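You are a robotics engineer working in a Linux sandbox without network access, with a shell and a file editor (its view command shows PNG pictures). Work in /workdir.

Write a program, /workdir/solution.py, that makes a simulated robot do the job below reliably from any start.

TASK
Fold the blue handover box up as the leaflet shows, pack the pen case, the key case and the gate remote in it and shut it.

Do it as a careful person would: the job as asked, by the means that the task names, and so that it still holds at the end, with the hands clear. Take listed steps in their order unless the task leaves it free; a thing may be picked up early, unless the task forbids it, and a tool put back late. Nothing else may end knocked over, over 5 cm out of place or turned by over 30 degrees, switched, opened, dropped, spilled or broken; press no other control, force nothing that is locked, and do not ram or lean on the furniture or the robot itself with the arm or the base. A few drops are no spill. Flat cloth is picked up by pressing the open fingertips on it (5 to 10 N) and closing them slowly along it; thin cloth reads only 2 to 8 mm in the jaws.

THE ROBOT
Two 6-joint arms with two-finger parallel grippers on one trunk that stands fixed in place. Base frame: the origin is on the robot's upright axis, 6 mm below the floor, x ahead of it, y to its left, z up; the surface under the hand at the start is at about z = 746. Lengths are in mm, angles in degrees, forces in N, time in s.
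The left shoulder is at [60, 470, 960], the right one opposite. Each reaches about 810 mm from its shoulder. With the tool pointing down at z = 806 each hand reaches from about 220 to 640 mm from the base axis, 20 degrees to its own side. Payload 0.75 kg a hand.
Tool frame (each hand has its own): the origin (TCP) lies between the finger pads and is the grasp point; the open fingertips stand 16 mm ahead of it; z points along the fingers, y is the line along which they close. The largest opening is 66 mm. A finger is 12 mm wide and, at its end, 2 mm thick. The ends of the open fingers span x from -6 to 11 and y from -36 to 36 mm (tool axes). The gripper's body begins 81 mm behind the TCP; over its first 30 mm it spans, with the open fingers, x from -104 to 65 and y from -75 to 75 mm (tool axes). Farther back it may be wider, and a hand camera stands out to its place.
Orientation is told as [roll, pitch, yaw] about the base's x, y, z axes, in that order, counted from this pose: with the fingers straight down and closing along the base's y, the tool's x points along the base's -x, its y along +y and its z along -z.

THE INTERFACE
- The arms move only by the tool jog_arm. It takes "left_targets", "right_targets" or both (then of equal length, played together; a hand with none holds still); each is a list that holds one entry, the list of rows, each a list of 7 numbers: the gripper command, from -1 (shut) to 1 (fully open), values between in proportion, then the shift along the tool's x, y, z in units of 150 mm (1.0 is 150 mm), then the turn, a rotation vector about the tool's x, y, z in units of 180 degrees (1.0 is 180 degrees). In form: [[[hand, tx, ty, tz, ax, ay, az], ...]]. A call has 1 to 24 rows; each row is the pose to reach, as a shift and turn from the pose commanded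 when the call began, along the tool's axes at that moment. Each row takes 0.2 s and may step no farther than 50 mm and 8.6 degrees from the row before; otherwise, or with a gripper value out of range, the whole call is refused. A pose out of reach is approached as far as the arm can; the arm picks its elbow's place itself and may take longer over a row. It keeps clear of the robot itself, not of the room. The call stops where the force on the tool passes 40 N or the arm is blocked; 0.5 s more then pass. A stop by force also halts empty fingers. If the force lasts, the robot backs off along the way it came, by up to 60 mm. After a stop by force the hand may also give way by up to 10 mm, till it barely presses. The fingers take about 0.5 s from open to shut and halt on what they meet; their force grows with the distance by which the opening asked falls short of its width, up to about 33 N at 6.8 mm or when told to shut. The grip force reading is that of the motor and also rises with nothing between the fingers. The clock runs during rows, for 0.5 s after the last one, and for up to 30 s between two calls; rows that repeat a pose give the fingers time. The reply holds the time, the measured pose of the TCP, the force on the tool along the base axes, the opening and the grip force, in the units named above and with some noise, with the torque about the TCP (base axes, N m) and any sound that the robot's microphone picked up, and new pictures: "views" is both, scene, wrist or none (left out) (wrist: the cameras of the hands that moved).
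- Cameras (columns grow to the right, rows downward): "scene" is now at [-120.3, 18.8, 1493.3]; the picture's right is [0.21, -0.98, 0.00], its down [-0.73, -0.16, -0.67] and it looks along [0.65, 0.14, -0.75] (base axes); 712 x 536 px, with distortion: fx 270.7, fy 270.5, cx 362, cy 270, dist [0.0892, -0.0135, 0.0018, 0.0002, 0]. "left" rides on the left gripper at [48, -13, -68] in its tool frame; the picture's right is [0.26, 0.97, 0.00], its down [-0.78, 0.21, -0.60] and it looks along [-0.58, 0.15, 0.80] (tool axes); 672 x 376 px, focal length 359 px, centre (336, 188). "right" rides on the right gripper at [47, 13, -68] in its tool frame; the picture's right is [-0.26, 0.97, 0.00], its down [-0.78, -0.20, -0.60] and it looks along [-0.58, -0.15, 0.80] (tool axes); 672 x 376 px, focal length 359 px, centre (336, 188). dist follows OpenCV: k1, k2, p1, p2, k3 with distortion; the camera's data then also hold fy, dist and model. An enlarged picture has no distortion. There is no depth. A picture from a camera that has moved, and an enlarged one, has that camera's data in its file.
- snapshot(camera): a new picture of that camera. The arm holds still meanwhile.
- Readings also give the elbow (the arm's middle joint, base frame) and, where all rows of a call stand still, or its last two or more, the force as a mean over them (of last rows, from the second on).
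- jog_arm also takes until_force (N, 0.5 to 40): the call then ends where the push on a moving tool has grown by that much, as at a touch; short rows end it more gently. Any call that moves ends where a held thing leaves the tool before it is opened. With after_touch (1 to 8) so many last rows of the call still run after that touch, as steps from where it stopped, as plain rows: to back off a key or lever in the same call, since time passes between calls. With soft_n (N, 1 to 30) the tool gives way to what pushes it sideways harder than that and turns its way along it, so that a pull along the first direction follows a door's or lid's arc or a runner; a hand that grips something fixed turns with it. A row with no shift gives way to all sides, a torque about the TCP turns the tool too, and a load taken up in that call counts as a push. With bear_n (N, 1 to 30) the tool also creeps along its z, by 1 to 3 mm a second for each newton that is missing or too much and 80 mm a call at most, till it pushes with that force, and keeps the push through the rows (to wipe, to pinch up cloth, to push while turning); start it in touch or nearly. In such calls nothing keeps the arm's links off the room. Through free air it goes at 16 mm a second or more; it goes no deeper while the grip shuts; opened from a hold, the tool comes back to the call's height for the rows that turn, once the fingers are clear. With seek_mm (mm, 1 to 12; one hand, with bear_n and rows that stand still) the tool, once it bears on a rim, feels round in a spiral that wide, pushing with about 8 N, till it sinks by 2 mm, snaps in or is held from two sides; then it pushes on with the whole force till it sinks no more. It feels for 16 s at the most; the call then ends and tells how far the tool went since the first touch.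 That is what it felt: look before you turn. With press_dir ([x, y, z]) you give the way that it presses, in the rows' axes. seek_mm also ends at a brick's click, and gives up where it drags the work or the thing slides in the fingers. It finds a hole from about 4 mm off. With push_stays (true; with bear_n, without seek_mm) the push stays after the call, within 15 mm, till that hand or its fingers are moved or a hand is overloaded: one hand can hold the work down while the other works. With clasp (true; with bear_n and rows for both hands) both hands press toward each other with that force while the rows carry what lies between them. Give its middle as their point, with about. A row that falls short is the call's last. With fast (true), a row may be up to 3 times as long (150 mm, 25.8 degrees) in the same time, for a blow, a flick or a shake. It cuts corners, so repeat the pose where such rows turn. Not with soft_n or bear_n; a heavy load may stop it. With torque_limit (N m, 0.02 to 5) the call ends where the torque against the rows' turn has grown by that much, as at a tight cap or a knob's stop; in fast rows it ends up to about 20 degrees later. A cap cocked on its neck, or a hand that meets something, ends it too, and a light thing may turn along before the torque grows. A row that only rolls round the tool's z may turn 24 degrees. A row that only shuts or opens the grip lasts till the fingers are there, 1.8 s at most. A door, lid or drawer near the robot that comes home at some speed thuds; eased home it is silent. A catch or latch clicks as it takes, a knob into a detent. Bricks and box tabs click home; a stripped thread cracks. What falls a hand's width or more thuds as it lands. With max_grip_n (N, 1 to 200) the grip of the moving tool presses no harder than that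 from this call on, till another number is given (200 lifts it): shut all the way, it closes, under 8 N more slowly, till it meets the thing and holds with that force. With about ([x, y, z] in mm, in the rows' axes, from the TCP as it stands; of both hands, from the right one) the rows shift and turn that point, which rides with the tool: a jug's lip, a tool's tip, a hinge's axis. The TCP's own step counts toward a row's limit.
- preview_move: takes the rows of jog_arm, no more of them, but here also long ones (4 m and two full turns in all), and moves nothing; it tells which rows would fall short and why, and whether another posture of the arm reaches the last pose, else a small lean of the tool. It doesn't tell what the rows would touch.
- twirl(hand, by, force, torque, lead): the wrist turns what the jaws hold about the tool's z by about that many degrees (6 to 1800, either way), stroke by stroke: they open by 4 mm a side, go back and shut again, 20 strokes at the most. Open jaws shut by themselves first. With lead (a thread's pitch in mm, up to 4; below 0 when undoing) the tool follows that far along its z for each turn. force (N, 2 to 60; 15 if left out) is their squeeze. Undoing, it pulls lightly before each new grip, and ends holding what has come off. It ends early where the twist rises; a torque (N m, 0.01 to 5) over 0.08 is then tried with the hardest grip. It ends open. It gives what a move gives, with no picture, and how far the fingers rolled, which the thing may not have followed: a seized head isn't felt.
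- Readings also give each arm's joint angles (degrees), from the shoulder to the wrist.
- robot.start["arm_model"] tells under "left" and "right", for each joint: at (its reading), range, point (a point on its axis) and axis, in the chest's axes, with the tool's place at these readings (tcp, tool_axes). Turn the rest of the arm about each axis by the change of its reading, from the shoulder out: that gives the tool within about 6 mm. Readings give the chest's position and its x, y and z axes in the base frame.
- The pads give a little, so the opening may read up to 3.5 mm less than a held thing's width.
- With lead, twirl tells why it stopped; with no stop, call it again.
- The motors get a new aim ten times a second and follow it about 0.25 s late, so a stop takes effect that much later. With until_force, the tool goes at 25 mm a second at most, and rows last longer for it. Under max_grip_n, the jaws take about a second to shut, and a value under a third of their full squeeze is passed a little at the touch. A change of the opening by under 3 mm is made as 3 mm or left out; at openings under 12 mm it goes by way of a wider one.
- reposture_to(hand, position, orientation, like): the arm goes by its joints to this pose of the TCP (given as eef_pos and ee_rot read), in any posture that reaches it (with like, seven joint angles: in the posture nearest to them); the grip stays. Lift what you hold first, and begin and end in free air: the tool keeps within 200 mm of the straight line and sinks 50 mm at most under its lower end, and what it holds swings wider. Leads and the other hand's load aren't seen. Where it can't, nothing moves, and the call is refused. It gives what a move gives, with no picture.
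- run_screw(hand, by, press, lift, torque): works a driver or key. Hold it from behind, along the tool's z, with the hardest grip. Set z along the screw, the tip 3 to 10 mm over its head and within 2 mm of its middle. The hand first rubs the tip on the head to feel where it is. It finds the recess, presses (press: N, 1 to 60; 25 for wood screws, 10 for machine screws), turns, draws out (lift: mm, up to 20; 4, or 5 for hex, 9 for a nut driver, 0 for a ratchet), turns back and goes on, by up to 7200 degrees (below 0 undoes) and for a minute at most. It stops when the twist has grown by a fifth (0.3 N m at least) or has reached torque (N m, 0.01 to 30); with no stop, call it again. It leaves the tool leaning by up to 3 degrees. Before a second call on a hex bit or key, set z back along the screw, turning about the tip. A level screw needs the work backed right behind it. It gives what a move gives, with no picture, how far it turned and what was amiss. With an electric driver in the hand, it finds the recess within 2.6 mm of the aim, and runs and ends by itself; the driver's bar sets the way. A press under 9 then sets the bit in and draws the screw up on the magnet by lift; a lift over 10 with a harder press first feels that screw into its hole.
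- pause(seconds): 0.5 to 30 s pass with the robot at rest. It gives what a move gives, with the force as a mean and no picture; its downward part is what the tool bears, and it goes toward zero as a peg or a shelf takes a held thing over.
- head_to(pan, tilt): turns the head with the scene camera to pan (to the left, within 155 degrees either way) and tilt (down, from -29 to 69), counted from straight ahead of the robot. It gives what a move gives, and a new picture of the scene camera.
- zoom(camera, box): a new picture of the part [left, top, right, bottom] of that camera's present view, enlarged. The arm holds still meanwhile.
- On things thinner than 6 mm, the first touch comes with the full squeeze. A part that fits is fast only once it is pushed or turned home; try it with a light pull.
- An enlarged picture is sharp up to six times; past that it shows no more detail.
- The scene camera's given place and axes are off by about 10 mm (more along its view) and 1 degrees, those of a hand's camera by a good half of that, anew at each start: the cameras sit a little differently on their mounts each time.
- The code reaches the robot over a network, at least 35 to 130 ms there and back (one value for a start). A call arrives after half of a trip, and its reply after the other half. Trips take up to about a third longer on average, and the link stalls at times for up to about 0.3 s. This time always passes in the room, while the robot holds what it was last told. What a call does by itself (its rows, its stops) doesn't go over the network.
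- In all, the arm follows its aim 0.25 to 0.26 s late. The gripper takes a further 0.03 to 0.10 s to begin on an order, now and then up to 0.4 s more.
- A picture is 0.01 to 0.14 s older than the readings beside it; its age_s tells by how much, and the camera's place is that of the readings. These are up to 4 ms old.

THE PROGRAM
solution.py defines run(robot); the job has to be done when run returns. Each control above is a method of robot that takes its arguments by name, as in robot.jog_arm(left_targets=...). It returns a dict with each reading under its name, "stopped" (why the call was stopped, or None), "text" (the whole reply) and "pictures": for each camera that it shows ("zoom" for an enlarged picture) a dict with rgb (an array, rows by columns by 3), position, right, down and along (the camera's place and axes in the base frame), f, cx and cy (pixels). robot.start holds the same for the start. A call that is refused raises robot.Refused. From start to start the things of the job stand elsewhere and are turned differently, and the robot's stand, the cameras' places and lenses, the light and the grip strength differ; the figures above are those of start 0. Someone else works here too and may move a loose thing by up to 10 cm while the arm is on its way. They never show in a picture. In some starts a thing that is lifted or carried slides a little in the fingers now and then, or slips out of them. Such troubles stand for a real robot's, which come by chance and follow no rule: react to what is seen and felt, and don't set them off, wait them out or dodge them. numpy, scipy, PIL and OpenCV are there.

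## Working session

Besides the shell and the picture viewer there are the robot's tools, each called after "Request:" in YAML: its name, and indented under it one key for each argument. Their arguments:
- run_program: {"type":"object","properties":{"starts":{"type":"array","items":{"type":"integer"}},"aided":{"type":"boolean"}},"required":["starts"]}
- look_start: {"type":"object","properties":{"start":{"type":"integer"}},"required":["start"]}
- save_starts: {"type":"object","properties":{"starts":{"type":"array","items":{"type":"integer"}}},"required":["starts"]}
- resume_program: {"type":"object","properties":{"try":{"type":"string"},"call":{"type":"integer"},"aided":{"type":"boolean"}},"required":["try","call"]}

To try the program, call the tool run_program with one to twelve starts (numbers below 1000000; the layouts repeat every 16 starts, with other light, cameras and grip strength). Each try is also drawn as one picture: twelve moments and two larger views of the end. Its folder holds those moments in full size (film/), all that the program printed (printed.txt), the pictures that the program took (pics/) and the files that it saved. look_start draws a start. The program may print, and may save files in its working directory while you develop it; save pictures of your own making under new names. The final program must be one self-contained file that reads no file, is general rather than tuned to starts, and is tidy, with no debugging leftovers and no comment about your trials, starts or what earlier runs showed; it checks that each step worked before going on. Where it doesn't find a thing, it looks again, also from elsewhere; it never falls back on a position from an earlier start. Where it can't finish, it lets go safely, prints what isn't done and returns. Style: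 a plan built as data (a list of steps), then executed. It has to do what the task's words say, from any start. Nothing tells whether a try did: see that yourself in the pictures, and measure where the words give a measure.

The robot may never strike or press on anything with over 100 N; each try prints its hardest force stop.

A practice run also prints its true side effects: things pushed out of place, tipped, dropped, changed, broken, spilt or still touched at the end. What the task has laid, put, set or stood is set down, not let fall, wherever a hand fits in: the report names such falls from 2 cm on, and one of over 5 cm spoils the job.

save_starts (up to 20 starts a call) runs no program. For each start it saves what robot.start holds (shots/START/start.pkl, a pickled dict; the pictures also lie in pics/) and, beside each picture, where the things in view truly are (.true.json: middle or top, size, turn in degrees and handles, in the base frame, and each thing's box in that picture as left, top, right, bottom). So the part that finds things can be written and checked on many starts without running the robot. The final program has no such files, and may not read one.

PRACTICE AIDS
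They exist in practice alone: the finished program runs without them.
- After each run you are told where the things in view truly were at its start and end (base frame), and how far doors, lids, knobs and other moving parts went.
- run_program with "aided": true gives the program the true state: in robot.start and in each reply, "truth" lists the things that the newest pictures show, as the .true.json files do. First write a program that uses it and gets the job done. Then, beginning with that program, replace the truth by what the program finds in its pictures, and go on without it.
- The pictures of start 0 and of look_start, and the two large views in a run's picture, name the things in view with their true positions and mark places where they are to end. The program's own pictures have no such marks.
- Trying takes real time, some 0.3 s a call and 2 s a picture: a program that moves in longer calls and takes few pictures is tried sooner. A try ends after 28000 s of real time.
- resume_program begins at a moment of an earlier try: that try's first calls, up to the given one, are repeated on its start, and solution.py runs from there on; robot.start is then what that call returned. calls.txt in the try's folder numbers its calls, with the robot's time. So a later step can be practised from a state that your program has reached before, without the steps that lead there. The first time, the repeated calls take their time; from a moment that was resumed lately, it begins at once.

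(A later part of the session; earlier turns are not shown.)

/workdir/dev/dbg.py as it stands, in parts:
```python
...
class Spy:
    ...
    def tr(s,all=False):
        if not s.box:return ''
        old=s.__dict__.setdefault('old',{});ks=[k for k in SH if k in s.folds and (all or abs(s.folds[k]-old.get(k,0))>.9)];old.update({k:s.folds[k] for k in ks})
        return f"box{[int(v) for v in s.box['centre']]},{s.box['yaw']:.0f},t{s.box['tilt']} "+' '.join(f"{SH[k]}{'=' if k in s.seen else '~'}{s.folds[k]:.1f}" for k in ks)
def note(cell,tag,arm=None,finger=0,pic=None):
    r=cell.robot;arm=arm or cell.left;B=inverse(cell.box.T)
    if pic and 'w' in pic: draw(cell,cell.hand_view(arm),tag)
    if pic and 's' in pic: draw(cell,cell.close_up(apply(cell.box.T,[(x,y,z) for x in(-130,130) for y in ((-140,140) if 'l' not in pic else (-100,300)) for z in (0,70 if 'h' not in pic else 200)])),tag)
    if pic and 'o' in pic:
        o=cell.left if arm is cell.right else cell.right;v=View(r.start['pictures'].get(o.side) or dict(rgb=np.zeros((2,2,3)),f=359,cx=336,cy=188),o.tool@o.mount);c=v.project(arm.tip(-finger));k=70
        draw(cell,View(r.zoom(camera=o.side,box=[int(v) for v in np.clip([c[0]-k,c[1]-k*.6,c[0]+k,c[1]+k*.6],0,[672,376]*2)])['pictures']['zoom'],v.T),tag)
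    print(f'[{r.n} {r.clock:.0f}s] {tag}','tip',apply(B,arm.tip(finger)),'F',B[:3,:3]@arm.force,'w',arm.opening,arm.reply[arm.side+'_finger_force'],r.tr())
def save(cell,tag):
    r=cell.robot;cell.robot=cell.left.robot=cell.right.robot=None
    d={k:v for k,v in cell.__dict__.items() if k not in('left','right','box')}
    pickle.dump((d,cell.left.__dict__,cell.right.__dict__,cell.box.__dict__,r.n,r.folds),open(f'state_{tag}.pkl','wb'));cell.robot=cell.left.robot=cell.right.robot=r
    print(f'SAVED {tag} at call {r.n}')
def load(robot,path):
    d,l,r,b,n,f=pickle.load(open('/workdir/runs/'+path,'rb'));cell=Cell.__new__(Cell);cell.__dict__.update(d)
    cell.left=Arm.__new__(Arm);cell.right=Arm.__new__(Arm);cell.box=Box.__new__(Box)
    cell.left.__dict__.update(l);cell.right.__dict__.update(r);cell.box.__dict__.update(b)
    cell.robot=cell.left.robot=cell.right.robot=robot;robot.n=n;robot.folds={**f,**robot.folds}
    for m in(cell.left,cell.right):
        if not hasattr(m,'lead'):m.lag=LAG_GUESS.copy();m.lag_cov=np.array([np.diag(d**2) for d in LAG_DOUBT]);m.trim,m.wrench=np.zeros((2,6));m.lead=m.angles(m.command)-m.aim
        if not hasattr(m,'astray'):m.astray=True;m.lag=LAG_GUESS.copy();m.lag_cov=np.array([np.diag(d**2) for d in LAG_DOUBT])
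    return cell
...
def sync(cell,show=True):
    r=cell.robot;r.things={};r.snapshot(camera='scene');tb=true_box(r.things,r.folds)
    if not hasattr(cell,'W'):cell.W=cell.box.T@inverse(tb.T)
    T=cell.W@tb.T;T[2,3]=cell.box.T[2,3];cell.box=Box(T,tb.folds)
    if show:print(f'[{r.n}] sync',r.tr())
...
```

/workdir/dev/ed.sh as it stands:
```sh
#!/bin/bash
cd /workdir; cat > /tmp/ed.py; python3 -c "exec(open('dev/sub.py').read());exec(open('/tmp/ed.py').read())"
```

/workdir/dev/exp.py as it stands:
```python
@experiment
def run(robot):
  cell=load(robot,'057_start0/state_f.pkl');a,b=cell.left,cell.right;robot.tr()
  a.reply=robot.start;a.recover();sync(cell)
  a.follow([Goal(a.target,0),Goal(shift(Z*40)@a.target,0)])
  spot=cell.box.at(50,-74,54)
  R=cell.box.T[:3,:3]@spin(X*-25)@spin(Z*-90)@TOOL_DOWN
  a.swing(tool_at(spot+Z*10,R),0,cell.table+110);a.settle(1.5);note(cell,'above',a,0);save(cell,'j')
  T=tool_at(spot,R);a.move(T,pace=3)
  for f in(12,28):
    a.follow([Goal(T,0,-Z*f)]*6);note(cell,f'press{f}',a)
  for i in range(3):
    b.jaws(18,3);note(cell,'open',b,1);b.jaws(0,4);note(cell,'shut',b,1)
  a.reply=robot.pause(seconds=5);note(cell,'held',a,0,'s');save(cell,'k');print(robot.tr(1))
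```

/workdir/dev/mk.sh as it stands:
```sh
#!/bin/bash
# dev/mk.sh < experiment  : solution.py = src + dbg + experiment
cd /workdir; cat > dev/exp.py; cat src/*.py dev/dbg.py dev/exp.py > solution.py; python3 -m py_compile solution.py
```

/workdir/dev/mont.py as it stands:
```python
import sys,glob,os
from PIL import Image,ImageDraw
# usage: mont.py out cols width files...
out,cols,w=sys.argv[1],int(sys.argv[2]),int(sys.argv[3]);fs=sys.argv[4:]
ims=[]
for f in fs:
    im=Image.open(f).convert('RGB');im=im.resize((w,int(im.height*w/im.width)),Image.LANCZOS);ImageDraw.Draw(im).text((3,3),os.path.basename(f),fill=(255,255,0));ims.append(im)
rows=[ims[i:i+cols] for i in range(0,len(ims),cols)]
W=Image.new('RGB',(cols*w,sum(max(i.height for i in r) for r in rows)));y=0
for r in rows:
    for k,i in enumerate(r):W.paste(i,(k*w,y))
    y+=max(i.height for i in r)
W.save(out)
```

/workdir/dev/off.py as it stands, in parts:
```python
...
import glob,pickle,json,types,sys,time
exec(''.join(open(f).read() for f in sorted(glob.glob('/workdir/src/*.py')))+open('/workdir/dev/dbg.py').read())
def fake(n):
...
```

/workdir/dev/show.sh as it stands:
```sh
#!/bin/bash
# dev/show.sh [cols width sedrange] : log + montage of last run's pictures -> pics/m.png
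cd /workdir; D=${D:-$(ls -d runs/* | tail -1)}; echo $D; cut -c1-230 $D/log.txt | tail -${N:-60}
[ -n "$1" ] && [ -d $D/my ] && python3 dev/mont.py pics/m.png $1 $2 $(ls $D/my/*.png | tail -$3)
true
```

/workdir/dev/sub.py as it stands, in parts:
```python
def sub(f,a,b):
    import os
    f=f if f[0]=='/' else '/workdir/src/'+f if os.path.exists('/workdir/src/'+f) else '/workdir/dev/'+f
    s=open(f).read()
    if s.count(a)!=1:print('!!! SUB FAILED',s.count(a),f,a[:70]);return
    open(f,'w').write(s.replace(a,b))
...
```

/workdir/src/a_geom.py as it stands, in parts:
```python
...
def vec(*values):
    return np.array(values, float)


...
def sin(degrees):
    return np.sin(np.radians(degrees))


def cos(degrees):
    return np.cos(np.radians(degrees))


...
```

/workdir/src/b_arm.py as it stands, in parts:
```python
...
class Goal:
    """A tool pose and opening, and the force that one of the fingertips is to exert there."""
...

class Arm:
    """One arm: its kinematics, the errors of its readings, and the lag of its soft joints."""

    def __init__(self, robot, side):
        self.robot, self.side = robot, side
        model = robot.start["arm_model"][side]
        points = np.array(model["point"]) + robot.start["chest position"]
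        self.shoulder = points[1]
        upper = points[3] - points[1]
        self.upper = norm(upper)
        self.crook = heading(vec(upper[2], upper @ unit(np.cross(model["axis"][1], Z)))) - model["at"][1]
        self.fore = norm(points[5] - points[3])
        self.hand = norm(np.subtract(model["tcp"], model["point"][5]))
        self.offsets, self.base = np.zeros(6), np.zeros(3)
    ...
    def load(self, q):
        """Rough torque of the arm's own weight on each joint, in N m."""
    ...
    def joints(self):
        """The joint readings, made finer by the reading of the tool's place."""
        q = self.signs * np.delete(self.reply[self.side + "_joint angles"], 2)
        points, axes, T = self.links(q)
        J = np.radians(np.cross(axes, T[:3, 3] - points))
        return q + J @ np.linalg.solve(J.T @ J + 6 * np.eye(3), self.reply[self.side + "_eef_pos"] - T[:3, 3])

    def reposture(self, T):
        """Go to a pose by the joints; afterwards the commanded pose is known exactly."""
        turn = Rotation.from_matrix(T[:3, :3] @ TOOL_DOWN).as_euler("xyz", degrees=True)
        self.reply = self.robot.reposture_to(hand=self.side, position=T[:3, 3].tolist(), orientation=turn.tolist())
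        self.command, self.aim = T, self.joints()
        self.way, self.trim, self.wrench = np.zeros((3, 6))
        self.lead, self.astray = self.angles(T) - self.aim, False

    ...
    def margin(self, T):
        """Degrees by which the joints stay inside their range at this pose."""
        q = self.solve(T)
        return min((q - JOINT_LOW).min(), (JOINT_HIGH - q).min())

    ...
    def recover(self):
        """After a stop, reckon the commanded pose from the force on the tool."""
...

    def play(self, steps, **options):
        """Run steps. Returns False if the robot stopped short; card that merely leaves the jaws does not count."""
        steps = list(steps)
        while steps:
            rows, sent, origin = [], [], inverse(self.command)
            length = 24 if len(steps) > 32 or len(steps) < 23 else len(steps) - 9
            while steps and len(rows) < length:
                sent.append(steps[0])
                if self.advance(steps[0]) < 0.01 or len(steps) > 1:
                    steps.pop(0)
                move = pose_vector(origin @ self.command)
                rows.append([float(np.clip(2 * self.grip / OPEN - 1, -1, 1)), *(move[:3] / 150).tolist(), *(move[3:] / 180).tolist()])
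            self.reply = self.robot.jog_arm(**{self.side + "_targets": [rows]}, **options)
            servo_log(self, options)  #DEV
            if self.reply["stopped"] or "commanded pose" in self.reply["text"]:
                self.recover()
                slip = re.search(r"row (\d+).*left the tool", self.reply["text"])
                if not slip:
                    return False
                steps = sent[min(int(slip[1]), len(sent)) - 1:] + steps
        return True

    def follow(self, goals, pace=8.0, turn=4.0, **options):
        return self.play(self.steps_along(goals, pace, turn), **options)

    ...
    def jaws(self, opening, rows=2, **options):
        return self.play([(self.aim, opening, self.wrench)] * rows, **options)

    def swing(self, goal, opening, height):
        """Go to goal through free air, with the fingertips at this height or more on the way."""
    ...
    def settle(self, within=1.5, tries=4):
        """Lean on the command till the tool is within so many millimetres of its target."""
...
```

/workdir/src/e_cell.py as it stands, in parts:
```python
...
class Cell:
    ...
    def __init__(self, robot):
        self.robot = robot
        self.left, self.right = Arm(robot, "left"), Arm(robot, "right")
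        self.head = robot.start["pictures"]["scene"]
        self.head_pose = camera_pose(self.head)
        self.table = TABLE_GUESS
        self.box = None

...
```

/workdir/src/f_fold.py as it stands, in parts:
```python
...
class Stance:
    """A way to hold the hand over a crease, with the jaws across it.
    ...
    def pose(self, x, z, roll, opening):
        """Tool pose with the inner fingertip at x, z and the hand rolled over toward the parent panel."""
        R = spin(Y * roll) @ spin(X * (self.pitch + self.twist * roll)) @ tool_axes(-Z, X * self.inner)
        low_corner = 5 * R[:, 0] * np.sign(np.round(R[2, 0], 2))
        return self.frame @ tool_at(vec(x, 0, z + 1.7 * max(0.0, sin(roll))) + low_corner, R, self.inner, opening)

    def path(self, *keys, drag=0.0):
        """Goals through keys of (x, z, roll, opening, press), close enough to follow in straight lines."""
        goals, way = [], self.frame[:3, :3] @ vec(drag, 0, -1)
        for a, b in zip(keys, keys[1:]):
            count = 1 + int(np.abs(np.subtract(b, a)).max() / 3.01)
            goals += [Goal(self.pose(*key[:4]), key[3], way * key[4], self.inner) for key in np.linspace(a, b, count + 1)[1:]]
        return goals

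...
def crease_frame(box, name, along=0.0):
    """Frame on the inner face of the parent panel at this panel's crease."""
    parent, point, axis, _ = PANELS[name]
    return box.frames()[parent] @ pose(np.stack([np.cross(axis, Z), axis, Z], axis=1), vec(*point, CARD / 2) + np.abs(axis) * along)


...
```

View /workdir/runs/058_start0/my/392_held.png

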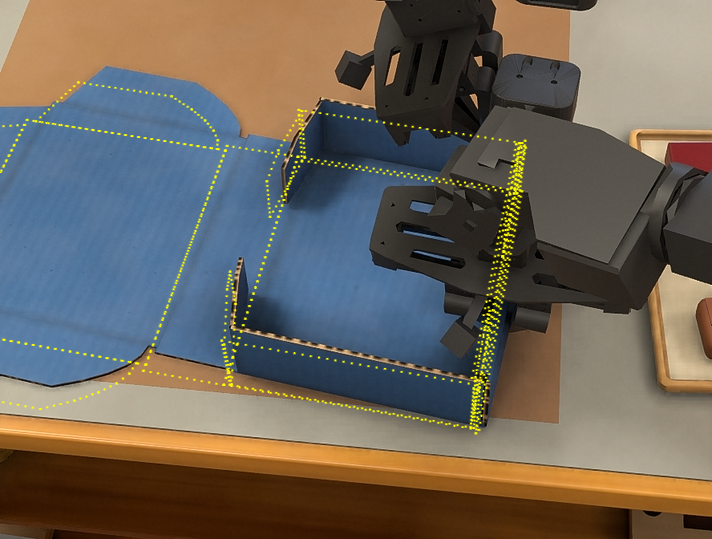

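View /workdir/pics/leaf.png

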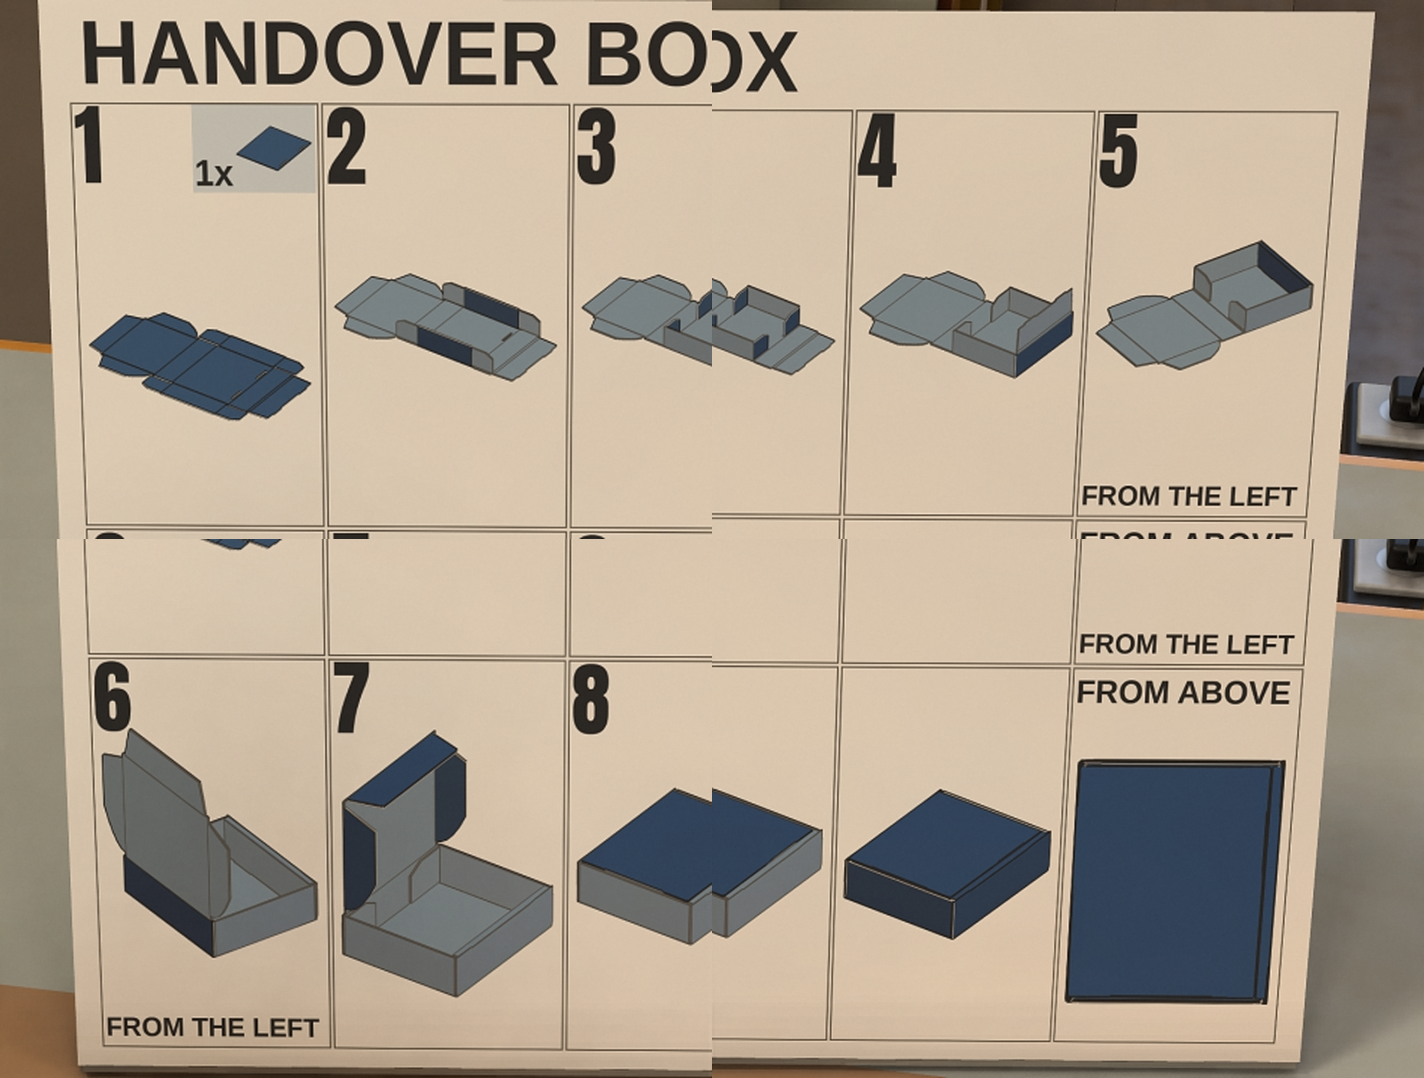

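```bash
cd /workdir && python3 - <<'E'
import json,glob
seen={}
for f in glob.glob('shots/*/pics/*.true.json'):
    j=json.load(open(f))
    for t in (j if isinstance(j,list) else j['things']):
        if f.startswith('shots/7/'): seen[t['name']]=t
for t in seen.values(): print({k:v for k,v in t.items() if k!='box'})
E
```

```text
{'name': 'blue handover box', 'centre': [399.0, 16.0, 740.0], 'size': [188.0, 158.0, 3.0], 'yaw': 0.0, 'tilt': 0, 'foot_top_z': [739.0, 742.0]}
{'name': 'pen case', 'centre': [455.0, -321.0, 754.0], 'size': [135.0, 36.0, 20.0], 'yaw': -85.0, 'tilt': 0, 'foot_top_z': [744.0, 764.0]}
{'name': 'blue handover box inside', 'top': [399.0, 17.0, 742.0], 'size': [161.0, 121.0], 'yaw': 0.0}
{'name': 'key case', 'centre': [326.0, -301.0, 754.0], 'size': [74.0, 38.0, 20.0], 'yaw': -82.0, 'tilt': 0, 'foot_top_z': [744.0, 764.0]}
{'name': 'gate remote', 'centre': [392.0, -343.0, 753.0], 'size': [66.0, 36.0, 18.0], 'yaw': -94.0, 'tilt': 0, 'foot_top_z': [744.0, 762.0]}
{'name': 'blue handover box left side', 'centre': [279.0, 15.0, 740.0], 'moves': 'turns', 'axis': [-0.01, 1.0, 0.0], 'pivot': [305.0, 15.0, 740.0], 'now': 0.0, 'shut_open': [90.0, 0.0]}
{'name': 'blue handover box front wall', 'centre': [400.0, -89.0, 740.0], 'moves': 'turns', 'axis': [-1.0, -0.01, 0.0], 'pivot': [399.0, -64.0, 740.0], 'now': -0.0, 'shut_open': [90.0, 0.0]}
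{'name': 'blue handover box left front ear', 'centre': [280.0, -90.0, 740.0], 'handles': [[291.0, -113.0, 740.0]], 'moves': 'turns', 'axis': [-1.0, -0.01, 0.0], 'pivot': [279.0, -61.0, 740.0], 'now': -0.0, 'shut_open': [90.0, 0.0]}
{'name': 'blue handover box wall top', 'centre': [400.0, -118.0, 740.0], 'moves': 'turns', 'axis': [-1.0, -0.01, 0.0], 'pivot': [400.0, -115.0, 740.0], 'now': -0.0, 'shut_open': [90.0, 0.0]}
{'name': 'handover goods tray', 'centre': [391.0, -323.0, 744.0], 'size': [180.0, 210.0, 10.0], 'yaw': -87.0, 'tilt': 0, 'foot_top_z': [739.0, 749.0]}
{'name': 'blue handover box back wall', 'centre': [398.0, 120.0, 740.0], 'moves': 'turns', 'axis': [1.0, 0.01, 0.0], 'pivot': [398.0, 95.0, 740.0], 'now': -0.0, 'shut_open': [90.0, 0.0]}
{'name': 'blue handover box left back ear', 'centre': [278.0, 119.0, 740.0], 'handles': [[288.0, 141.0, 740.0]], 'moves': 'turns', 'axis': [1.0, 0.01, 0.0], 'pivot': [278.0, 90.0, 740.0], 'now': 0.0, 'shut_open': [90.0, 0.0]}
{'name': 'blue handover box inner wall', 'centre': [400.0, -147.0, 740.0], 'handles': [[400.0, -164.0, 740.0]], 'moves': 'turns', 'axis': [-1.0, -0.01, 0.0], 'pivot': [400.0, -121.0, 740.0], 'now': -0.0, 'shut_open': [90.0, 0.0]}
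{'name': 'blue handover box right side', 'centre': [518.0, 17.0, 740.0], 'moves': 'turns', 'axis': [0.01, -1.0, 0.0], 'pivot': [493.0, 16.0, 740.0], 'now': 0.0, 'shut_open': [90.0, 0.0]}
{'name': 'blue handover box right front ear', 'centre': [519.0, -88.0, 740.0], 'handles': [[515.0, -111.0, 740.0]], 'moves': 'turns', 'axis': [-1.0, -0.01, 0.0], 'pivot': [520.0, -59.0, 740.0], 'now': -0.0, 'shut_open': [90.0, 0.0]}
{'name': 'blue handover box right back ear', 'centre': [517.0, 121.0, 740.0], 'handles': [[513.0, 143.0, 740.0]], 'moves': 'turns', 'axis': [1.0, 0.01, 0.0], 'pivot': [518.0, 92.0, 740.0], 'now': 0.0, 'shut_open': [90.0, 0.0]}
```

```bash
cd /workdir && cat runs/053_start0/log.txt | cut -c1-200 | head -24; echo; cat runs/052_start0/log.txt | cut -c1-200 | head -24
```

```text
[  3.4 -10.2   1.   -7.8 -12.9 -12.6  -4.9  -2.1  -8.9  12.6]
[335 836s] k[-62  50 -45  35] tip [ -15.2 -143.5   55.1] F [-1.9 -3.6  2.7] w 36.0 0.1 box[414, 93, 748],-4,t0 
[336 838s] k[-52  33 -45  18] tip [ -15.6 -134.2   35.2] F [-1.9 -3.8  2.4] w 17.8 0.1 box[414, 93, 748],-4,t0 F=29.7
[337 840s] k[-57  14 -20   8] tip [ -15.5 -135.1   23.2] F [-3.2 -5.3  6.6] w 8.6 4.7 box[414, 93, 748],-4,t0 F=16.2 T=13.3 I=27.0
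  TXT 338 stopped in row 3 (right hand): the held thing left the tool; the commanded pose is now the measured one
  TXT 339 stopped in row 2 (right hand): the held thing left the tool; the commanded pose is now the measured one
[341 852s] k[-60   4 -12   5] tip [ -16.4 -139.5    7.9] F [-0.7 -0.6  3.9] w 5.6 3.2 box[413, 90, 748],-4,t0 F=0.5 T=7.9 I=60.4
[342 854s] k[-52  26 -28  20] tip [ -15.1 -131.5   30.9] F [ 1.6  4.2 -3.2] w 20.8 0.0 box[413, 91, 748],-4,t0 F=15.1 T=1.4 I=31.8
[343 856s] k[-40  22 -35  14] tip [ -14.4 -124.3   22.6] F [-0.1 -0.6  1.9] w 13.9 0.3 box[413, 91, 748],-4,t0 F=17.4
[344 857s] k[-40  18 -35   0] tip [ -12.4 -121.3   23.9] F [-1.9 -5.6  5.9] w 4.3 32.8 box[415, 98, 748],-4,t0 F=22.8 T=13.9 I=26.6
[346 866s] k[-44   6 -18   0] tip [ -11.9 -122.5   14.6] F [ 0.5 -3.8  5.3] w 3.0 32.9 box[415, 99, 748],-4,t0 F=10.3 T=55.7 I=12.6
[347 868s] k[-45   1  -5   0] tip [ -12.2 -122.3    8.1] F [ 0.9 -4.8  6.1] w 2.6 32.0 box[416, 100, 748],-4,t0 F=2.5 T=73.9
[351 880s] off tip [ -15.8 -170.3   51.9] F [-2.5 -3.   3. ] w 9.9 0.0 box[416, 101, 748],-4,t0 F=9.7 T=35.4 I=30.8
SAVED h at call 351
[352 885s] k[-35  67 -35  25] tip [ -21.9 -110.6   70.7] F [-1.7 -3.6  3.1] w 25.7 0.1 box[417, 118, 748],-5,t0 F=20.5 T=37.8
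[353 888s] k[  0  67 -35  48] tip [-24.  -74.6  70.2] F [-1.1 -5.6  2.5] w 48.5 0.1 box[420, 144, 748],-7,t0 F=23.5 T=42.0 I=34.8
[354 890s] k[ 21  68 -35  50] tip [-25.5 -57.1  66.4] F [-1.7 -5.7  2.5] w 48.5 0.1 box[422, 162, 748],-8,t0 F=22.1
[356 892s] k[ 37  67 -35  50] tip [-26.5 -41.1  63.5] F [-0.8 -6.   2.7] w 48.5 0.0 box[424, 179, 748],-9,t0 
[357 894s] k[ 42  52 -26  50] tip [-25.6 -49.3  30.4] F [-0.8 -4.9  1.5] w 48.5 0.0 box[425, 184, 748],-10,t0 F=15.9 T=38.2 I=32.6
[358 895s] k[ 42.  41. -20.  47.] tip [-25.4 -51.2  18.7] F [-5.5 -9.  12.8] w 48.5 0.2 box[426, 187, 748],-10,t0 T=36.2 I=31.3
[359 896s] k[ 38.  31. -15.  42.] tip [-25.3 -53.4  14.1] F [-2.3 -4.8  6.3] w 42.9 0.1 box[426, 187, 748],-10,t0 
[360 898s] k[28. 21. -8. 31.] tip [-25.9 -60.6   8. ] F [-1.7 -5.3  3.7] w 30.4 0.1 box[426, 187, 748],-10,t0 
[361 899s] k[16. 15. -3. 18.] tip [-21.5 -70.7   5.9] F [-2.7 -7.6  2.7] w 18.5 0.0 box[427, 190, 748],-10,t0 F=12.2
[362 901s] k[ 7. 13.  0.  9.] tip [-20.1 -78.4   7.9] F [-1.7 -7.1  2.1] w 8.9 0.0 box[428, 190, 748],-10,t0 

[ -2.4  -6.6   5.1 -10.6  -9.   -9.9 -10.4  -7.4  -9.8  10.7]
[338 839s] k[-60  48 -45  35] tip [   4.5 -143.3   51.4] F [-0.9 -3.1  2.5] w 36.0 0.0 box[414, 93, 748],-4,t0 
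[339 841s] k[-39  24 -45  18] tip [   4.6 -123.4   27.2] F [-2.3 -6.4  4.6] w 17.8 0.4 box[414, 93, 748],-4,t0 F=27.8
[340 844s] k[-44  10 -18   8] tip [   5.  -125.    19.2] F [-5.4 -7.6  8.5] w 8.6 3.5 box[414, 93, 748],-4,t0 F=16.6 T=32.5 I=14.5
[341 846s] k[-45   3   5   5] tip [   6.7 -122.6   12.4] F [-4.2 -9.9  8. ] w 8.6 7.8 box[414, 93, 748],-4,t0 F=7.7 T=76.7 I=6.7
[345 856s] bent tip [   6.3 -123.8    7.4] F [ 0.5 -2.9  5.9] w 7.9 5.8 box[414, 93, 748],-4,t0 F=1.3 T=84.7
[349 869s] off tip [   2.  -161.3   50.4] F [-2.8 -3.7  2.5] w 9.9 0.1 box[413, 93, 748],-4,t0 F=13.1 T=48.6 I=1.4
SAVED h at call 349
[350 872s] k[-45  66 -35  20] tip [  -0.2 -122.2   67.7] F [-1.  -5.6  2.6] w 18.5 0.2 box[413, 92, 748],-4,t0 F=28.9 T=68.8 I=3.8
[351 876s] k[ -5  72 -35  40] tip [ -3.7 -81.3  72.9] F [-1.3 -6.5  3.4] w 38.6 0.0 box[413, 92, 748],-4,t0 F=56.6 T=78.9 I=5.5
[352 878s] k[ 20  66 -35  46] tip [ -3.8 -59.5  64.1] F [-1.  -5.1  6.7] w 44.6 0.2 box[413, 92, 748],-4,t0 L=80.3 R=78.4 LF=104.7 RF=109.5 F=71.9 T=86.8 I=7.1
[354 880s] k[ 29  52 -32  50] tip [ -3.9 -50.3  54.5] F [-3.7 -4.7 15.7] w 48.8 3.4 box[413, 92, 748],-4,t0 L=91.2 R=91.7 LF=122.3 RF=129.5 F=83.9 T=91.2 I=8.5
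[355 882s] k[ 38  47 -26  46] tip [ -1.  -43.4  53.6] F [ -7.6 -17.2  30. ] w 47.2 6.2 box[413, 92, 748],-4,t0 
  TXT 356 stopped in row 5 (right hand): the force on the tool passed its limit at 40 N (the readings are from after the stop); the commanded pose is now the measured one
[356 883s] k[ 39.  30. -15.  42.] tip [  1.6 -40.2  55.1] F [0.8 4.6 2.4] w 47.5 3.7 box[414, 94, 748],-4,t0 LF=115.4 RF=126.7 T=90.3
[357 885s] k[29. 20. -8. 31.] tip [  4.1 -37.5  54.2] F [ -4.1 -14.4  26.1] w 38.6 30.6 box[416, 102, 748],-3,t0 LF=113.2 I=9.6
[358 887s] k[17. 14. -3. 18.] tip [  4.  -37.   54.8] F [-1.8 -8.6 23.8] w 38.6 30.0 box[416, 102, 748],-3,t0 
[359 889s] k[ 8. 12.  0.  9.] tip [  3.9 -44.6  55.7] F [ -3.7 -11.   25.5] w 30.7 33.0 box[416, 102, 748],-3,t0 
[360 895s] clamp tip [  3.1 -74.9  53.1] F [-3.8 -8.7 25. ] w 30.4 33.2 box[416, 102, 748],-3,t0 F=85.0 I=8.1
SAVED f at call 360
[362 907s] open tip [  3.3 -74.2  53.2] F [-1.3 -2.3 25.8] w 29.7 16.5 box[416, 102, 748],-3,t0 LF=112.3 T=91.3 I=7.0
box[416, 102, 748],-3,t0 L=90.7 R=91.6 LF=112.3 RF=126.8 LB=76.9 RB=80.5 F=85.7 T=91.3 I=7.0 B=0.0 lid=-0.0 flap~0.0 LW~0.1 RW~0.4
```

```bash
cd /workdir && cat dev/sub.py | head -30 && dev/ed.sh <<'E'
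sub('b_arm.py','''class Arm:
    """One arm: its kinematics, the errors of its readings, and the lag of its soft joints."""

    def __init__(self, robot, side):
        self.robot, self.side = robot, side
''','''class Arm:
    """One arm: its kinematics, the errors of its readings, and the lag of its soft joints."""

    def __init__(self, robot, side):
        self.robot, self.side, self.partner = robot, side, None
''')
sub('b_arm.py','''        self.reply = self.robot.reposture_to(hand=self.side, position=T[:3, 3].tolist(), orientation=turn.tolist())''',
'''        self.hear(self.robot.reposture_to(hand=self.side, position=T[:3, 3].tolist(), orientation=turn.tolist()))''')
sub('b_arm.py','''            self.reply = self.robot.jog_arm(**{self.side + "_targets": [rows]}, **options)''',
'''            self.hear(self.robot.jog_arm(**{self.side + "_targets": [rows]}, **options))''')
sub('b_arm.py','''                self.recover()
                slip =''','''                self.recover()
                self.partner.resume()
                slip =''')
sub('b_arm.py','''    def play(self, steps, **options):''','''    def resume(self):
        """Take up again the push that a stop of the other arm has cancelled."""
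        step = self.aim, self.grip, self.wrench
        self.recover()
        if step[2].any():
            self.play([step] * 2)

    def hear(self, reply):
        self.reply = self.partner.reply = reply

    def hold(self, seconds):
        self.hear(self.robot.pause(seconds=seconds))

    def play(self, steps, **options):''')
sub('e_cell.py','''        self.head = robot.start["pictures"]["scene"]
''','''        self.left.partner, self.right.partner = self.right, self.left
        self.head = robot.start["pictures"]["scene"]
''')
import re
s=open('/workdir/src/f_fold.py').read()
s=re.sub(r'arm\.reply = arm\.robot\.pause\(seconds=(\w+)\)',r'arm.hold(\1)',s)
open('/workdir/src/f_fold.py','w').write(s)
s=open('/workdir/dev/dbg.py').read()
s=s.replace("r=cell.robot;cell.robot=cell.left.robot=cell.right.robot=None\n","r=cell.robot;cell.robot=cell.left.robot=cell.right.robot=cell.left.partner=cell.right.partner=None\n")
s=s.replace("cell.robot=cell.left.robot=cell.right.robot=r\n","cell.robot=cell.left.robot=cell.right.robot=r;cell.left.partner,cell.right.partner=cell.right,cell.left\n")
s=s.replace("robot.n=n;robot.folds={**f,**robot.folds}\n","robot.n=n;robot.folds={**f,**robot.folds};cell.left.partner,cell.right.partner=cell.right,cell.left\n    if 'left_eef_pos' in robot.start:cell.left.hear(robot.start)\n")
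open('/workdir/dev/dbg.py','w').write(s)
E
dev/mk.sh <<'E'
def pick(arm,frame,K,pitches,inners=(1,-1)):
  S=[Stance(frame,p,i) for p in pitches for i in inners]
  M=[min(arm.margin(s.pose(*k[:4])) for k in K) for s in S];print(np.array(M))
  return S[int(np.argmax(np.minimum(M,10)))]
@experiment
def run(robot):
  cell=load(robot,'051_start0/state_g.pkl');a,b=cell.left,cell.right;robot.tr()
  arm=b
  K0=[(-88,78,-45,45,0),(-62,50,-45,35,0),(-52,33,-45,18,0),(-55,26,-38,0,0),(-57,10,-22,0,0),(-48,26,-30,20,0),(-40,22,-35,14,0),(-40,18,-35,0,0),(-44,6,-18,0,0),(-45,1,-5,0,0),(-45,0,25,0,0)]
  st=pick(b,crease_frame(cell.box,'front',-20),K0,(-20,-30,-40,-50))
  arm.swing(st.pose(*K0[0][:4]),K0[0][3],cell.table+100);arm.settle(1.5)
  for i,(k0,k1) in enumerate(zip(K0,K0[1:])):
    arm.follow(st.path(k0,k1),max_grip_n=200)
    if i in(3,9):arm.hold(1 if i==3 else 9)
    note(cell,f'k{np.round(k1[:4])}',arm,st.inner)
  arm.follow(st.path(K0[-1],(-45,3,-15,8,0),(-42,20,-20,22,0),(-50,80,-25,36,0),(-95,85,-35,10,0)),max_grip_n=200);sync(cell);save(cell,'h')
E
```

```text
def sub(f,a,b):
    import os
    f=f if f[0]=='/' else '/workdir/src/'+f if os.path.exists('/workdir/src/'+f) else '/workdir/dev/'+f
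    s=open(f).read()
    if s.count(a)!=1:print('!!! SUB FAILED',s.count(a),f,a[:70]);return
    open(f,'w').write(s.replace(a,b))
def redef(f,name,code):
    """replace (or append) a top-level def/class, or with 'Class.method' a method"""
    import ast,os
    f='/workdir/src/'+f if os.path.exists('/workdir/src/'+f) else '/workdir/dev/'+f
    s=open(f).read();L=s.split('\n');body=ast.parse(s).body;code=code.strip('\n');end=len(L)-1;gap=['','']
    if '.' in name:
        c,name=name.split('.');c=[n for n in body if getattr(n,'name',0)==c][0];body=c.body;end=c.end_lineno;gap=['']
    n=[n for n in body if getattr(n,'name',0)==name]
    if n:
        a=min([n[0].lineno]+[d.lineno for d in n[0].decorator_list])-1
        if code:L[a:n[0].end_lineno]=code.split('\n')
        else:del L[a-len(gap):n[0].end_lineno]
    else:L[end:end]=gap+code.split('\n')
    open(f,'w').write('\n'.join(L))
```

Request:
resume_program:
  try: "051_start0"
  call: 331
  aided: true

```text
start 0: the program ran to its end; ended at 870 s after 19 calls; force stops 2, the hardest at 40 N; side effects: keybox is still touched; keybox front is still touched; keybox roll is still touched; keybox inner is still touched; keybox left front ear is still touched; picture: runs/059_start0/film.png
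truly, at the start (base frame, mm): blue handover box middle [463.0, 194.0, 748.0], turned -6.0 degrees; pen case middle [538.0, -149.0, 761.0], turned -81.0 degrees; blue handover box inside top [464.0, 196.0, 749.0], turned -6.0 degrees; key case middle [408.0, -139.0, 761.0], turned -78.0 degrees; gate remote middle [477.0, -176.0, 760.0], turned -90.0 degrees; blue handover box left front ear middle [333.0, 103.0, 748.0], turned to -0.0 degrees (shut 90.0, open 0.0); blue handover box left side middle [344.0, 207.0, 748.0], turned to 0.0 degrees (shut 90.0, open 0.0); handover goods tray middle [475.0, -156.0, 751.0], turned -83.0 degrees; blue handover box front wall middle [452.0, 90.0, 748.0], turned to -0.0 degrees (shut 90.0, open 0.0); blue handover box wall top middle [449.0, 61.0, 748.0], turned to -0.0 degrees (shut 90.0, open 0.0); blue handover box left back ear middle [356.0, 311.0, 748.0], turned to 0.0 degrees (shut 90.0, open 0.0); blue handover box inner wall middle [446.0, 33.0, 748.0], turned to -0.0 degrees (shut 90.0, open 0.0); blue handover box back wall middle [475.0, 298.0, 748.0], turned to -0.0 degrees (shut 90.0, open 0.0); blue handover box right front ear middle [571.0, 77.0, 748.0], turned to -0.0 degrees (shut 90.0, open 0.0); blue handover box right side middle [582.0, 181.0, 748.0], turned to 0.0 degrees (shut 90.0, open 0.0); blue handover box left lid wing middle [377.0, 412.0, 748.0], turned to 0.0 degrees (shut 90.0, open 0.0)
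truly, at the end (base frame, mm): blue handover box middle [414.0, 95.0, 748.0], turned -4.0 degrees; blue handover box inside top [414.0, 96.0, 749.0], turned -4.0 degrees; key case middle [408.0, -139.0, 761.0], turned -78.0 degrees; blue handover box inner wall middle [406.0, -22.0, 800.0], turned to 14.4 degrees (shut 90.0, open 0.0); blue handover box front wall middle [407.0, -8.0, 759.0], turned to 24.6 degrees (shut 90.0, open 0.0); blue handover box back wall middle [420.0, 199.0, 748.0], turned to 0.0 degrees (shut 90.0, open 0.0); blue handover box right side middle [514.0, 89.0, 773.0], turned to 76.0 degrees (shut 90.0, open 0.0); blue handover box right front ear middle [481.0, 10.0, 780.0], turned to 80.4 degrees (shut 90.0, open 0.0); handover goods tray middle [475.0, -156.0, 751.0], turned -83.0 degrees
truly, parts that move: blue handover box left front ear turns from 90 (shut) to 0 (open) degrees: -0 at the start, -0 to 83.8 on the way, 83.5 at the end; blue handover box left side turns from 90 (shut) to 0 (open) degrees: 0 at the start, 0 to 78.9 on the way, 72.2 at the end; blue handover box front wall turns from 90 (shut) to 0 (open) degrees: -0 at the start, -0 to 30.7 on the way, 24.6 at the end; blue handover box wall top turns from 90 (shut) to 0 (open) degrees: -0 at the start, -0 to 81.7 on the way, 70.1 at the end; blue handover box left back ear turns from 90 (shut) to 0 (open) degrees: 0 at the start, 0 to 77 on the way, 77 at the end; blue handover box inner wall turns from 90 (shut) to 0 (open) degrees: -0 at the start, -0 to 36.2 on the way, 14.4 at the end; blue handover box back wall turns from 90 (shut) to 0 (open) degrees: -0 at the start, -0 to -0 on the way, 0 at the end; blue handover box right front ear turns from 90 (shut) to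 0 (open) degrees: -0 at the start, -0 to 80.4 on the way, 80.4 at the end
```

```bash
cd /workdir && dev/show.sh
```

```text
runs/059_start0
[-12.9 -12.6  -4.9  -2.1  -6.6   5.2 -10.7   5.7]
[334 835s] k[-62  50 -45  35] tip [ -15.1 -144.7   55.5] F [-1.  -4.1  2.8] w 36.0 0.1 box[414, 93, 748],-4,t0 
[335 837s] k[-52  33 -45  18] tip [ -17.  -134.5   35.8] F [-1.7 -3.7  3.1] w 17.8 0.6 box[414, 93, 748],-4,t0 F=29.6
[336 839s] k[-55  26 -38   0] tip [ -16.8 -133.2   38. ] F [-1.5 -4.  -0.1] w 3.3 6.8 box[414, 93, 748],-4,t0 T=7.6 I=8.4
[338 842s] k[-57  10 -22   0] tip [ -16.3 -137.5   18.7] F [-3.6 -9.   6.9] w 4.0 8.7 box[414, 93, 748],-4,t0 F=9.4 T=14.3 I=36.2
[339 844s] k[-48  26 -30  20] tip [ -17.8 -127.1   32.8] F [ 1.7  4.5 -3.9] w 20.1 0.3 box[414, 93, 748],-4,t0 F=24.0 T=1.3 I=16.8
[340 846s] k[-40  22 -35  14] tip [ -16.2 -122.4   26.4] F [-0.7 -3.   2.6] w 14.2 0.1 box[414, 93, 748],-4,t0 F=25.7
[341 847s] k[-40  18 -35   0] tip [ -15.4 -125.4   24.8] F [ -9.1 -19.1  13.2] w 3.6 32.8 box[414, 93, 748],-4,t0 F=23.9 T=25.1 I=15.0
[342 849s] k[-44   6 -18   0] tip [ -15.4 -127.9   13.4] F [ -7.  -15.5   9.7] w 3.6 32.8 box[414, 93, 748],-4,t0 F=8.6 T=63.6 I=8.8
[343 851s] k[-45   1  -5   0] tip [ -15.3 -128.7    6.9] F [ -5.9 -14.7   8.5] w 2.6 33.0 box[414, 93, 748],-4,t0 F=-0.0 T=81.7 I=7.4
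  TXT 344 stopped in row 10 (right hand): the force on the tool passed its limit at 40 N (the readings are from after the stop); the commanded pose is now the measured one
[346 864s] k[-45   0  25   0] tip [ -15.  -122.9   24.6] F [-0.6  3.   3.9] w 2.6 33.2 box[413, 94, 748],-4,t0 L=74.1 LF=81.9 F=20.8 T=80.8
  TXT 347 stopped in row 5 (right hand): the force on the tool passed its limit at 40 N (the readings are from after the stop); the commanded pose is now the measured one
[349] sync box[414, 95, 748],-4,t0 L=72.2 LF~83.5 F=24.5 T~70.1 I=14.2
SAVED h at call 349
```

```bash
cd /workdir && dev/mk.sh <<'E'
def pick(arm,frame,K,pitches,inners=(1,-1)):
  S=[Stance(frame,p,i) for p in pitches for i in inners]
  M=[min(arm.margin(s.pose(*k[:4])) for k in K) for s in S];print(np.array(M))
  return S[int(np.argmax(np.minimum(M,10)))]
@experiment
def run(robot):
  cell=load(robot,'051_start0/state_g.pkl');a,b=cell.left,cell.right;robot.tr()
  arm=b
  K0=[(-88,78,-45,45,0),(-62,50,-45,35,0),(-52,33,-45,18,0),(-55,26,-38,0,0),(-58,8,-20,0,0),(-48,26,-30,20,0),(-42,22,-35,14,0),(-44,18,-35,0,0),(-47,6,-18,0,0),(-47,1,-5,0,0),(-47,1,3,0,0)]
  st=pick(b,crease_frame(cell.box,'front',-5),K0,(-20,-30,-38))
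  arm.swing(st.pose(*K0[0][:4]),K0[0][3],cell.table+100);arm.settle(1.5)
  for i,(k0,k1) in enumerate(zip(K0,K0[1:])):
    arm.follow(st.path(k0,k1),max_grip_n=200)
    if i in(3,9):arm.hold(1 if i==3 else 9)
    if i>2:note(cell,f'k{np.round(k1[:4])}',arm,st.inner)
  arm.follow(st.path(K0[-1],(-45,3,-15,8,0),(-42,20,-20,22,0),(-50,80,-25,36,0),(-95,85,-35,10,0)),max_grip_n=200);sync(cell);save(cell,'h')
  def key(B,r,rho=40):
    P=vec(4,53)+rho*vec(cos(B),-sin(B))+1.5*vec(sin(B),cos(B));return (*P,r,(P[0]+2.5)/cos(r),0)
  K=[(-90,46,-35,10,0),(-66,46,-35,20,0),(-50,56,-35,40,0),(-32,62,-38,55,0),(-6,63,-42,62,0),(13,63,-42,62,0),(13,63,-42,45,0),(37,68,-42,55,0),(42,52,-28,51,0),key(20,-20),key(35,-15),key(55,-8),key(75,-3),key(88,0)]
  FF=[(0,0),(3,0),(3,2),(4,3),(4,4),(4,3),(5,1),(2,12),(0,18),(0,14),(0,10),(0,6),(0,4)]
  S=[Stance(crease_frame(cell.box,'front',-20),p,i,(p-p0)/45) for p in(-15,-25,-35) for p0 in(10,0) for i in(1,-1)]
  M=[min(arm.margin(g.T) for g in s.path(*K)[::3]) for s in S];print(np.array(M));st=S[int(np.argmax(np.minimum(M,8)))]
  arm.swing(st.pose(*K[0][:4]),K[0][3],cell.table+100);arm.settle(1.5)
  for i,(k0,k1) in enumerate(zip(K,K[1:])):
    G=[Goal(g.T,g.opening,st.frame[:3,0]*FF[i][0]-Z*FF[i][1],st.inner) for g in st.path(k0,k1)]
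    ok=arm.follow(G);note(cell,f'k{np.round(k1[:4])}',arm,st.inner)
    if not ok:return
  arm.jaws(0,4);note(cell,'clamp',arm,1);save(cell,'f')
  arm.hold(3)
  arm.jaws(25,4);note(cell,'open',arm,1);print(robot.tr(1));save(cell,'o')
E
```

```text
(no output)
```

Request:
resume_program:
  try: "051_start0"
  call: 331
  aided: true

```text
start 0: the program ran to its end; ended at 920 s after 41 calls; force stops 0; side effects: keybox is still touched; picture: runs/060_start0/film.png
truly, at the start (base frame, mm): blue handover box middle [463.0, 194.0, 748.0], turned -6.0 degrees; pen case middle [538.0, -149.0, 761.0], turned -81.0 degrees; blue handover box inside top [464.0, 196.0, 749.0], turned -6.0 degrees; key case middle [408.0, -139.0, 761.0], turned -78.0 degrees; gate remote middle [477.0, -176.0, 760.0], turned -90.0 degrees; blue handover box left front ear middle [333.0, 103.0, 748.0], turned to -0.0 degrees (shut 90.0, open 0.0); blue handover box left side middle [344.0, 207.0, 748.0], turned to 0.0 degrees (shut 90.0, open 0.0); handover goods tray middle [475.0, -156.0, 751.0], turned -83.0 degrees; blue handover box front wall middle [452.0, 90.0, 748.0], turned to -0.0 degrees (shut 90.0, open 0.0); blue handover box wall top middle [449.0, 61.0, 748.0], turned to -0.0 degrees (shut 90.0, open 0.0); blue handover box left back ear middle [356.0, 311.0, 748.0], turned to 0.0 degrees (shut 90.0, open 0.0); blue handover box inner wall middle [446.0, 33.0, 748.0], turned to -0.0 degrees (shut 90.0, open 0.0); blue handover box back wall middle [475.0, 298.0, 748.0], turned to -0.0 degrees (shut 90.0, open 0.0); blue handover box right front ear middle [571.0, 77.0, 748.0], turned to -0.0 degrees (shut 90.0, open 0.0); blue handover box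 right side middle [582.0, 181.0, 748.0], turned to 0.0 degrees (shut 90.0, open 0.0); blue handover box left lid wing middle [377.0, 412.0, 748.0], turned to 0.0 degrees (shut 90.0, open 0.0)
truly, at the end (base frame, mm): blue handover box middle [412.0, 92.0, 748.0], turned -3.0 degrees; pen case middle [538.0, -149.0, 761.0], turned -81.0 degrees; blue handover box inside top [413.0, 94.0, 749.0], turned -3.0 degrees; key case middle [408.0, -139.0, 761.0], turned -78.0 degrees; blue handover box front wall middle [408.0, 13.0, 774.0], turned to 89.8 degrees (shut 90.0, open 0.0); blue handover box inner wall middle [408.0, 20.0, 776.0], turned to 108.7 degrees (shut 90.0, open 0.0); blue handover box wall top middle [408.0, 16.0, 800.0], turned to 69.6 degrees (shut 90.0, open 0.0); blue handover box back wall middle [418.0, 196.0, 748.0], turned to 0.0 degrees (shut 90.0, open 0.0); blue handover box right front ear middle [474.0, 12.0, 774.0], turned to 89.6 degrees (shut 90.0, open 0.0); blue handover box right side middle [507.0, 87.0, 774.0], turned to 88.3 degrees (shut 90.0, open 0.0); handover goods tray middle [475.0, -156.0, 751.0], turned -83.0 degrees; handover box leaflet middle [829.0, 181.0, 879.0], turned -79.0 degrees
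truly, parts that move: blue handover box left front ear turns from 90 (shut) to 0 (open) degrees: -0 at the start, -0 to 100.2 on the way, 89.6 at the end; blue handover box left side turns from 90 (shut) to 0 (open) degrees: 0 at the start, 0 to 89.8 on the way, 88.3 at the end; blue handover box front wall turns from 90 (shut) to 0 (open) degrees: -0 at the start, -0 to 90.8 on the way, 89.8 at the end; blue handover box wall top turns from 90 (shut) to 0 (open) degrees: -0 at the start, -0 to 94.4 on the way, 69.6 at the end; blue handover box left back ear turns from 90 (shut) to 0 (open) degrees: 0 at the start, 0 to 77 on the way, 77 at the end; blue handover box inner wall turns from 90 (shut) to 0 (open) degrees: -0 at the start, -0 to 109.3 on the way, 108.7 at the end; blue handover box back wall turns from 90 (shut) to 0 (open) degrees: -0 at the start, -0 to -0 on the way, 0 at the end; blue handover box right front ear turns from 90 (shut) to 0 (open) degrees: -0 at the start, -0 to 105 on the way, 89.6 at the end
```

```bash
cd /workdir && dev/show.sh
```

```text
runs/060_start0
[-11.6 -12.4  -9.   -6.1  -3.8  10. ]
[342 846s] k[-58   8 -20   0] tip [   0.4 -137.5   15.7] F [-3.4 -6.6  7.5] w 4.0 6.5 box[414, 93, 748],-4,t0 F=6.8 T=13.8 I=42.0
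[343 848s] k[-48  26 -30  20] tip [  -2.2 -127.8   31.9] F [ 2.6  5.  -3.8] w 20.1 0.1 box[414, 93, 748],-4,t0 F=22.3 T=1.4 I=19.6
[344 850s] k[-42  22 -35  14] tip [  -0.4 -122.6   27.2] F [0.3 2.3 0.9] w 14.2 0.0 box[414, 93, 748],-4,t0 F=25.0
[345 851s] k[-44  18 -35   0] tip [   0.2 -127.4   23.2] F [-12.  -17.5  12.6] w 3.3 32.7 box[414, 93, 748],-4,t0 F=21.9 T=20.9
[346 853s] k[-47   6 -18   0] tip [   0.2 -130.    11.7] F [ -4.8 -10.5   7.4] w 2.6 33.0 box[414, 93, 748],-4,t0 F=7.5 T=57.6 I=12.0
[347 854s] k[-47   1  -5   0] tip [   0.2 -129.5    6.2] F [ -4.6 -11.9   6. ] w 2.6 32.6 box[414, 93, 748],-4,t0 F=0.7 T=76.4
[349 865s] k[-47   1   3   0] tip [   0.  -129.     5.9] F [ -3.6 -12.5   6.6] w 2.3 33.2 box[414, 93, 748],-4,t0 T=84.7
[353] sync box[413, 93, 748],-4,t0 F=9.1 T=48.7 I=17.9
SAVED h at call 353
[ 11.3 -11.6  11.4 -11.1  13.7 -11.4   9.2 -10.2  14.5 -11.8   6.1 -11. ]
[356 888s] k[-66  46 -35  20] tip [ -23.6 -146.3   47.4] F [-3.6 -3.4  1.5] w 20.1 0.1 box[413, 92, 748],-3,t0 
[357 890s] k[-50  56 -35  40] tip [ -27.4 -126.3   59.4] F [-2.6 -5.1  2.4] w 39.6 0.1 box[413, 92, 748],-3,t0 F=23.6 T=54.5 I=19.9
[358 892s] k[-32  62 -38  55] tip [ -29.2 -108.6   64.9] F [-4.4 -4.7  2.4] w 55.4 0.1 box[413, 92, 748],-3,t0 F=30.1 T=64.5 I=23.9
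[359 895s] k[ -6  63 -42  62] tip [-29.8 -84.1  63.7] F [-3.9 -4.9  2.7] w 61.1 0.0 box[413, 92, 748],-3,t0 F=42.1 T=76.0 I=27.6
[360 897s] k[ 13  63 -42  62] tip [-29.8 -66.6  63.4] F [-3.  -6.   3.8] w 61.1 0.1 box[413, 92, 748],-3,t0 LF=92.6 RF=97.4 F=53.9 T=77.1
[361 899s] k[ 13  63 -42  45] tip [-29.7 -65.9  62.3] F [ -4.6 -10.    3.4] w 45.9 2.9 box[413, 92, 748],-3,t0 R=77.0 LF=94.3 RF=99.3 F=58.0 T=75.1 I=28.9
[362 901s] k[ 37  68 -42  55] tip [-28.4 -38.9  73.9] F [ -4.5 -10.6   3.1] w 55.8 1.6 box[413, 92, 748],-3,t0 LF=100.0 RF=103.5 F=90.8 T=46.1 I=19.7
[363 903s] k[ 42  52 -28  51] tip [-28.6 -38.5  52.7] F [-2.9 -5.1 12.2] w 51.2 2.8 box[413, 92, 748],-3,t0 L=84.6 R=84.8 RF=105.0 F=89.5 T=59.2 I=36.5
[364 904s] k[ 42.  41. -20.  47.] tip [-25.5 -49.   19.2] F [-4.4 -4.1  4.5] w 47.5 1.2 box[413, 92, 748],-3,t0 L=89.1 R=89.1 LF=89.5 RF=89.5 F=88.0 T=87.7 I=59.0
[365 906s] k[ 38.  31. -15.  42.] tip [-24.7 -47.9  19.4] F [-5.  -5.   3.3] w 42.9 1.4 box[413, 92, 748],-3,t0 T=89.6 I=55.5
[366 907s] k[28. 21. -8. 31.] tip [-23.9 -52.5  15.4] F [-3.4 -5.7  4.3] w 31.4 0.7 box[413, 92, 748],-3,t0 T=93.6 I=59.4
[367 909s] k[16. 15. -3. 18.] tip [-24.  -58.5  14. ] F [-4.8 -7.4  3.2] w 22.1 18.4 box[413, 92, 748],-3,t0 I=66.1
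[368 911s] k[ 7. 13.  0.  9.] tip [-24.  -64.9  14.7] F [-4.6 -6.6  2.2] w 15.8 21.0 box[413, 92, 748],-3,t0 F=88.9 T=77.1 I=92.1
[369 912s] clamp tip [-24.  -65.   14.7] F [-4.4 -7.   2.9] w 15.8 20.3 box[413, 92, 748],-3,t0 
SAVED f at call 369
[371 917s] open tip [-20.1 -65.6  10.9] F [-3.9 -7.6  1.4] w 25.4 0.1 box[413, 92, 748],-3,t0 T=69.6 I=108.8
box[413, 92, 748],-3,t0 L=88.3 R=88.3 LF=89.6 RF=89.6 LB=77.0 RB~80.8 F=89.8 T=69.6 I=108.8 B=0.0 lid=-0.0 flap~0.0 LW~0.1 RW=0.4
SAVED o at call 371
```

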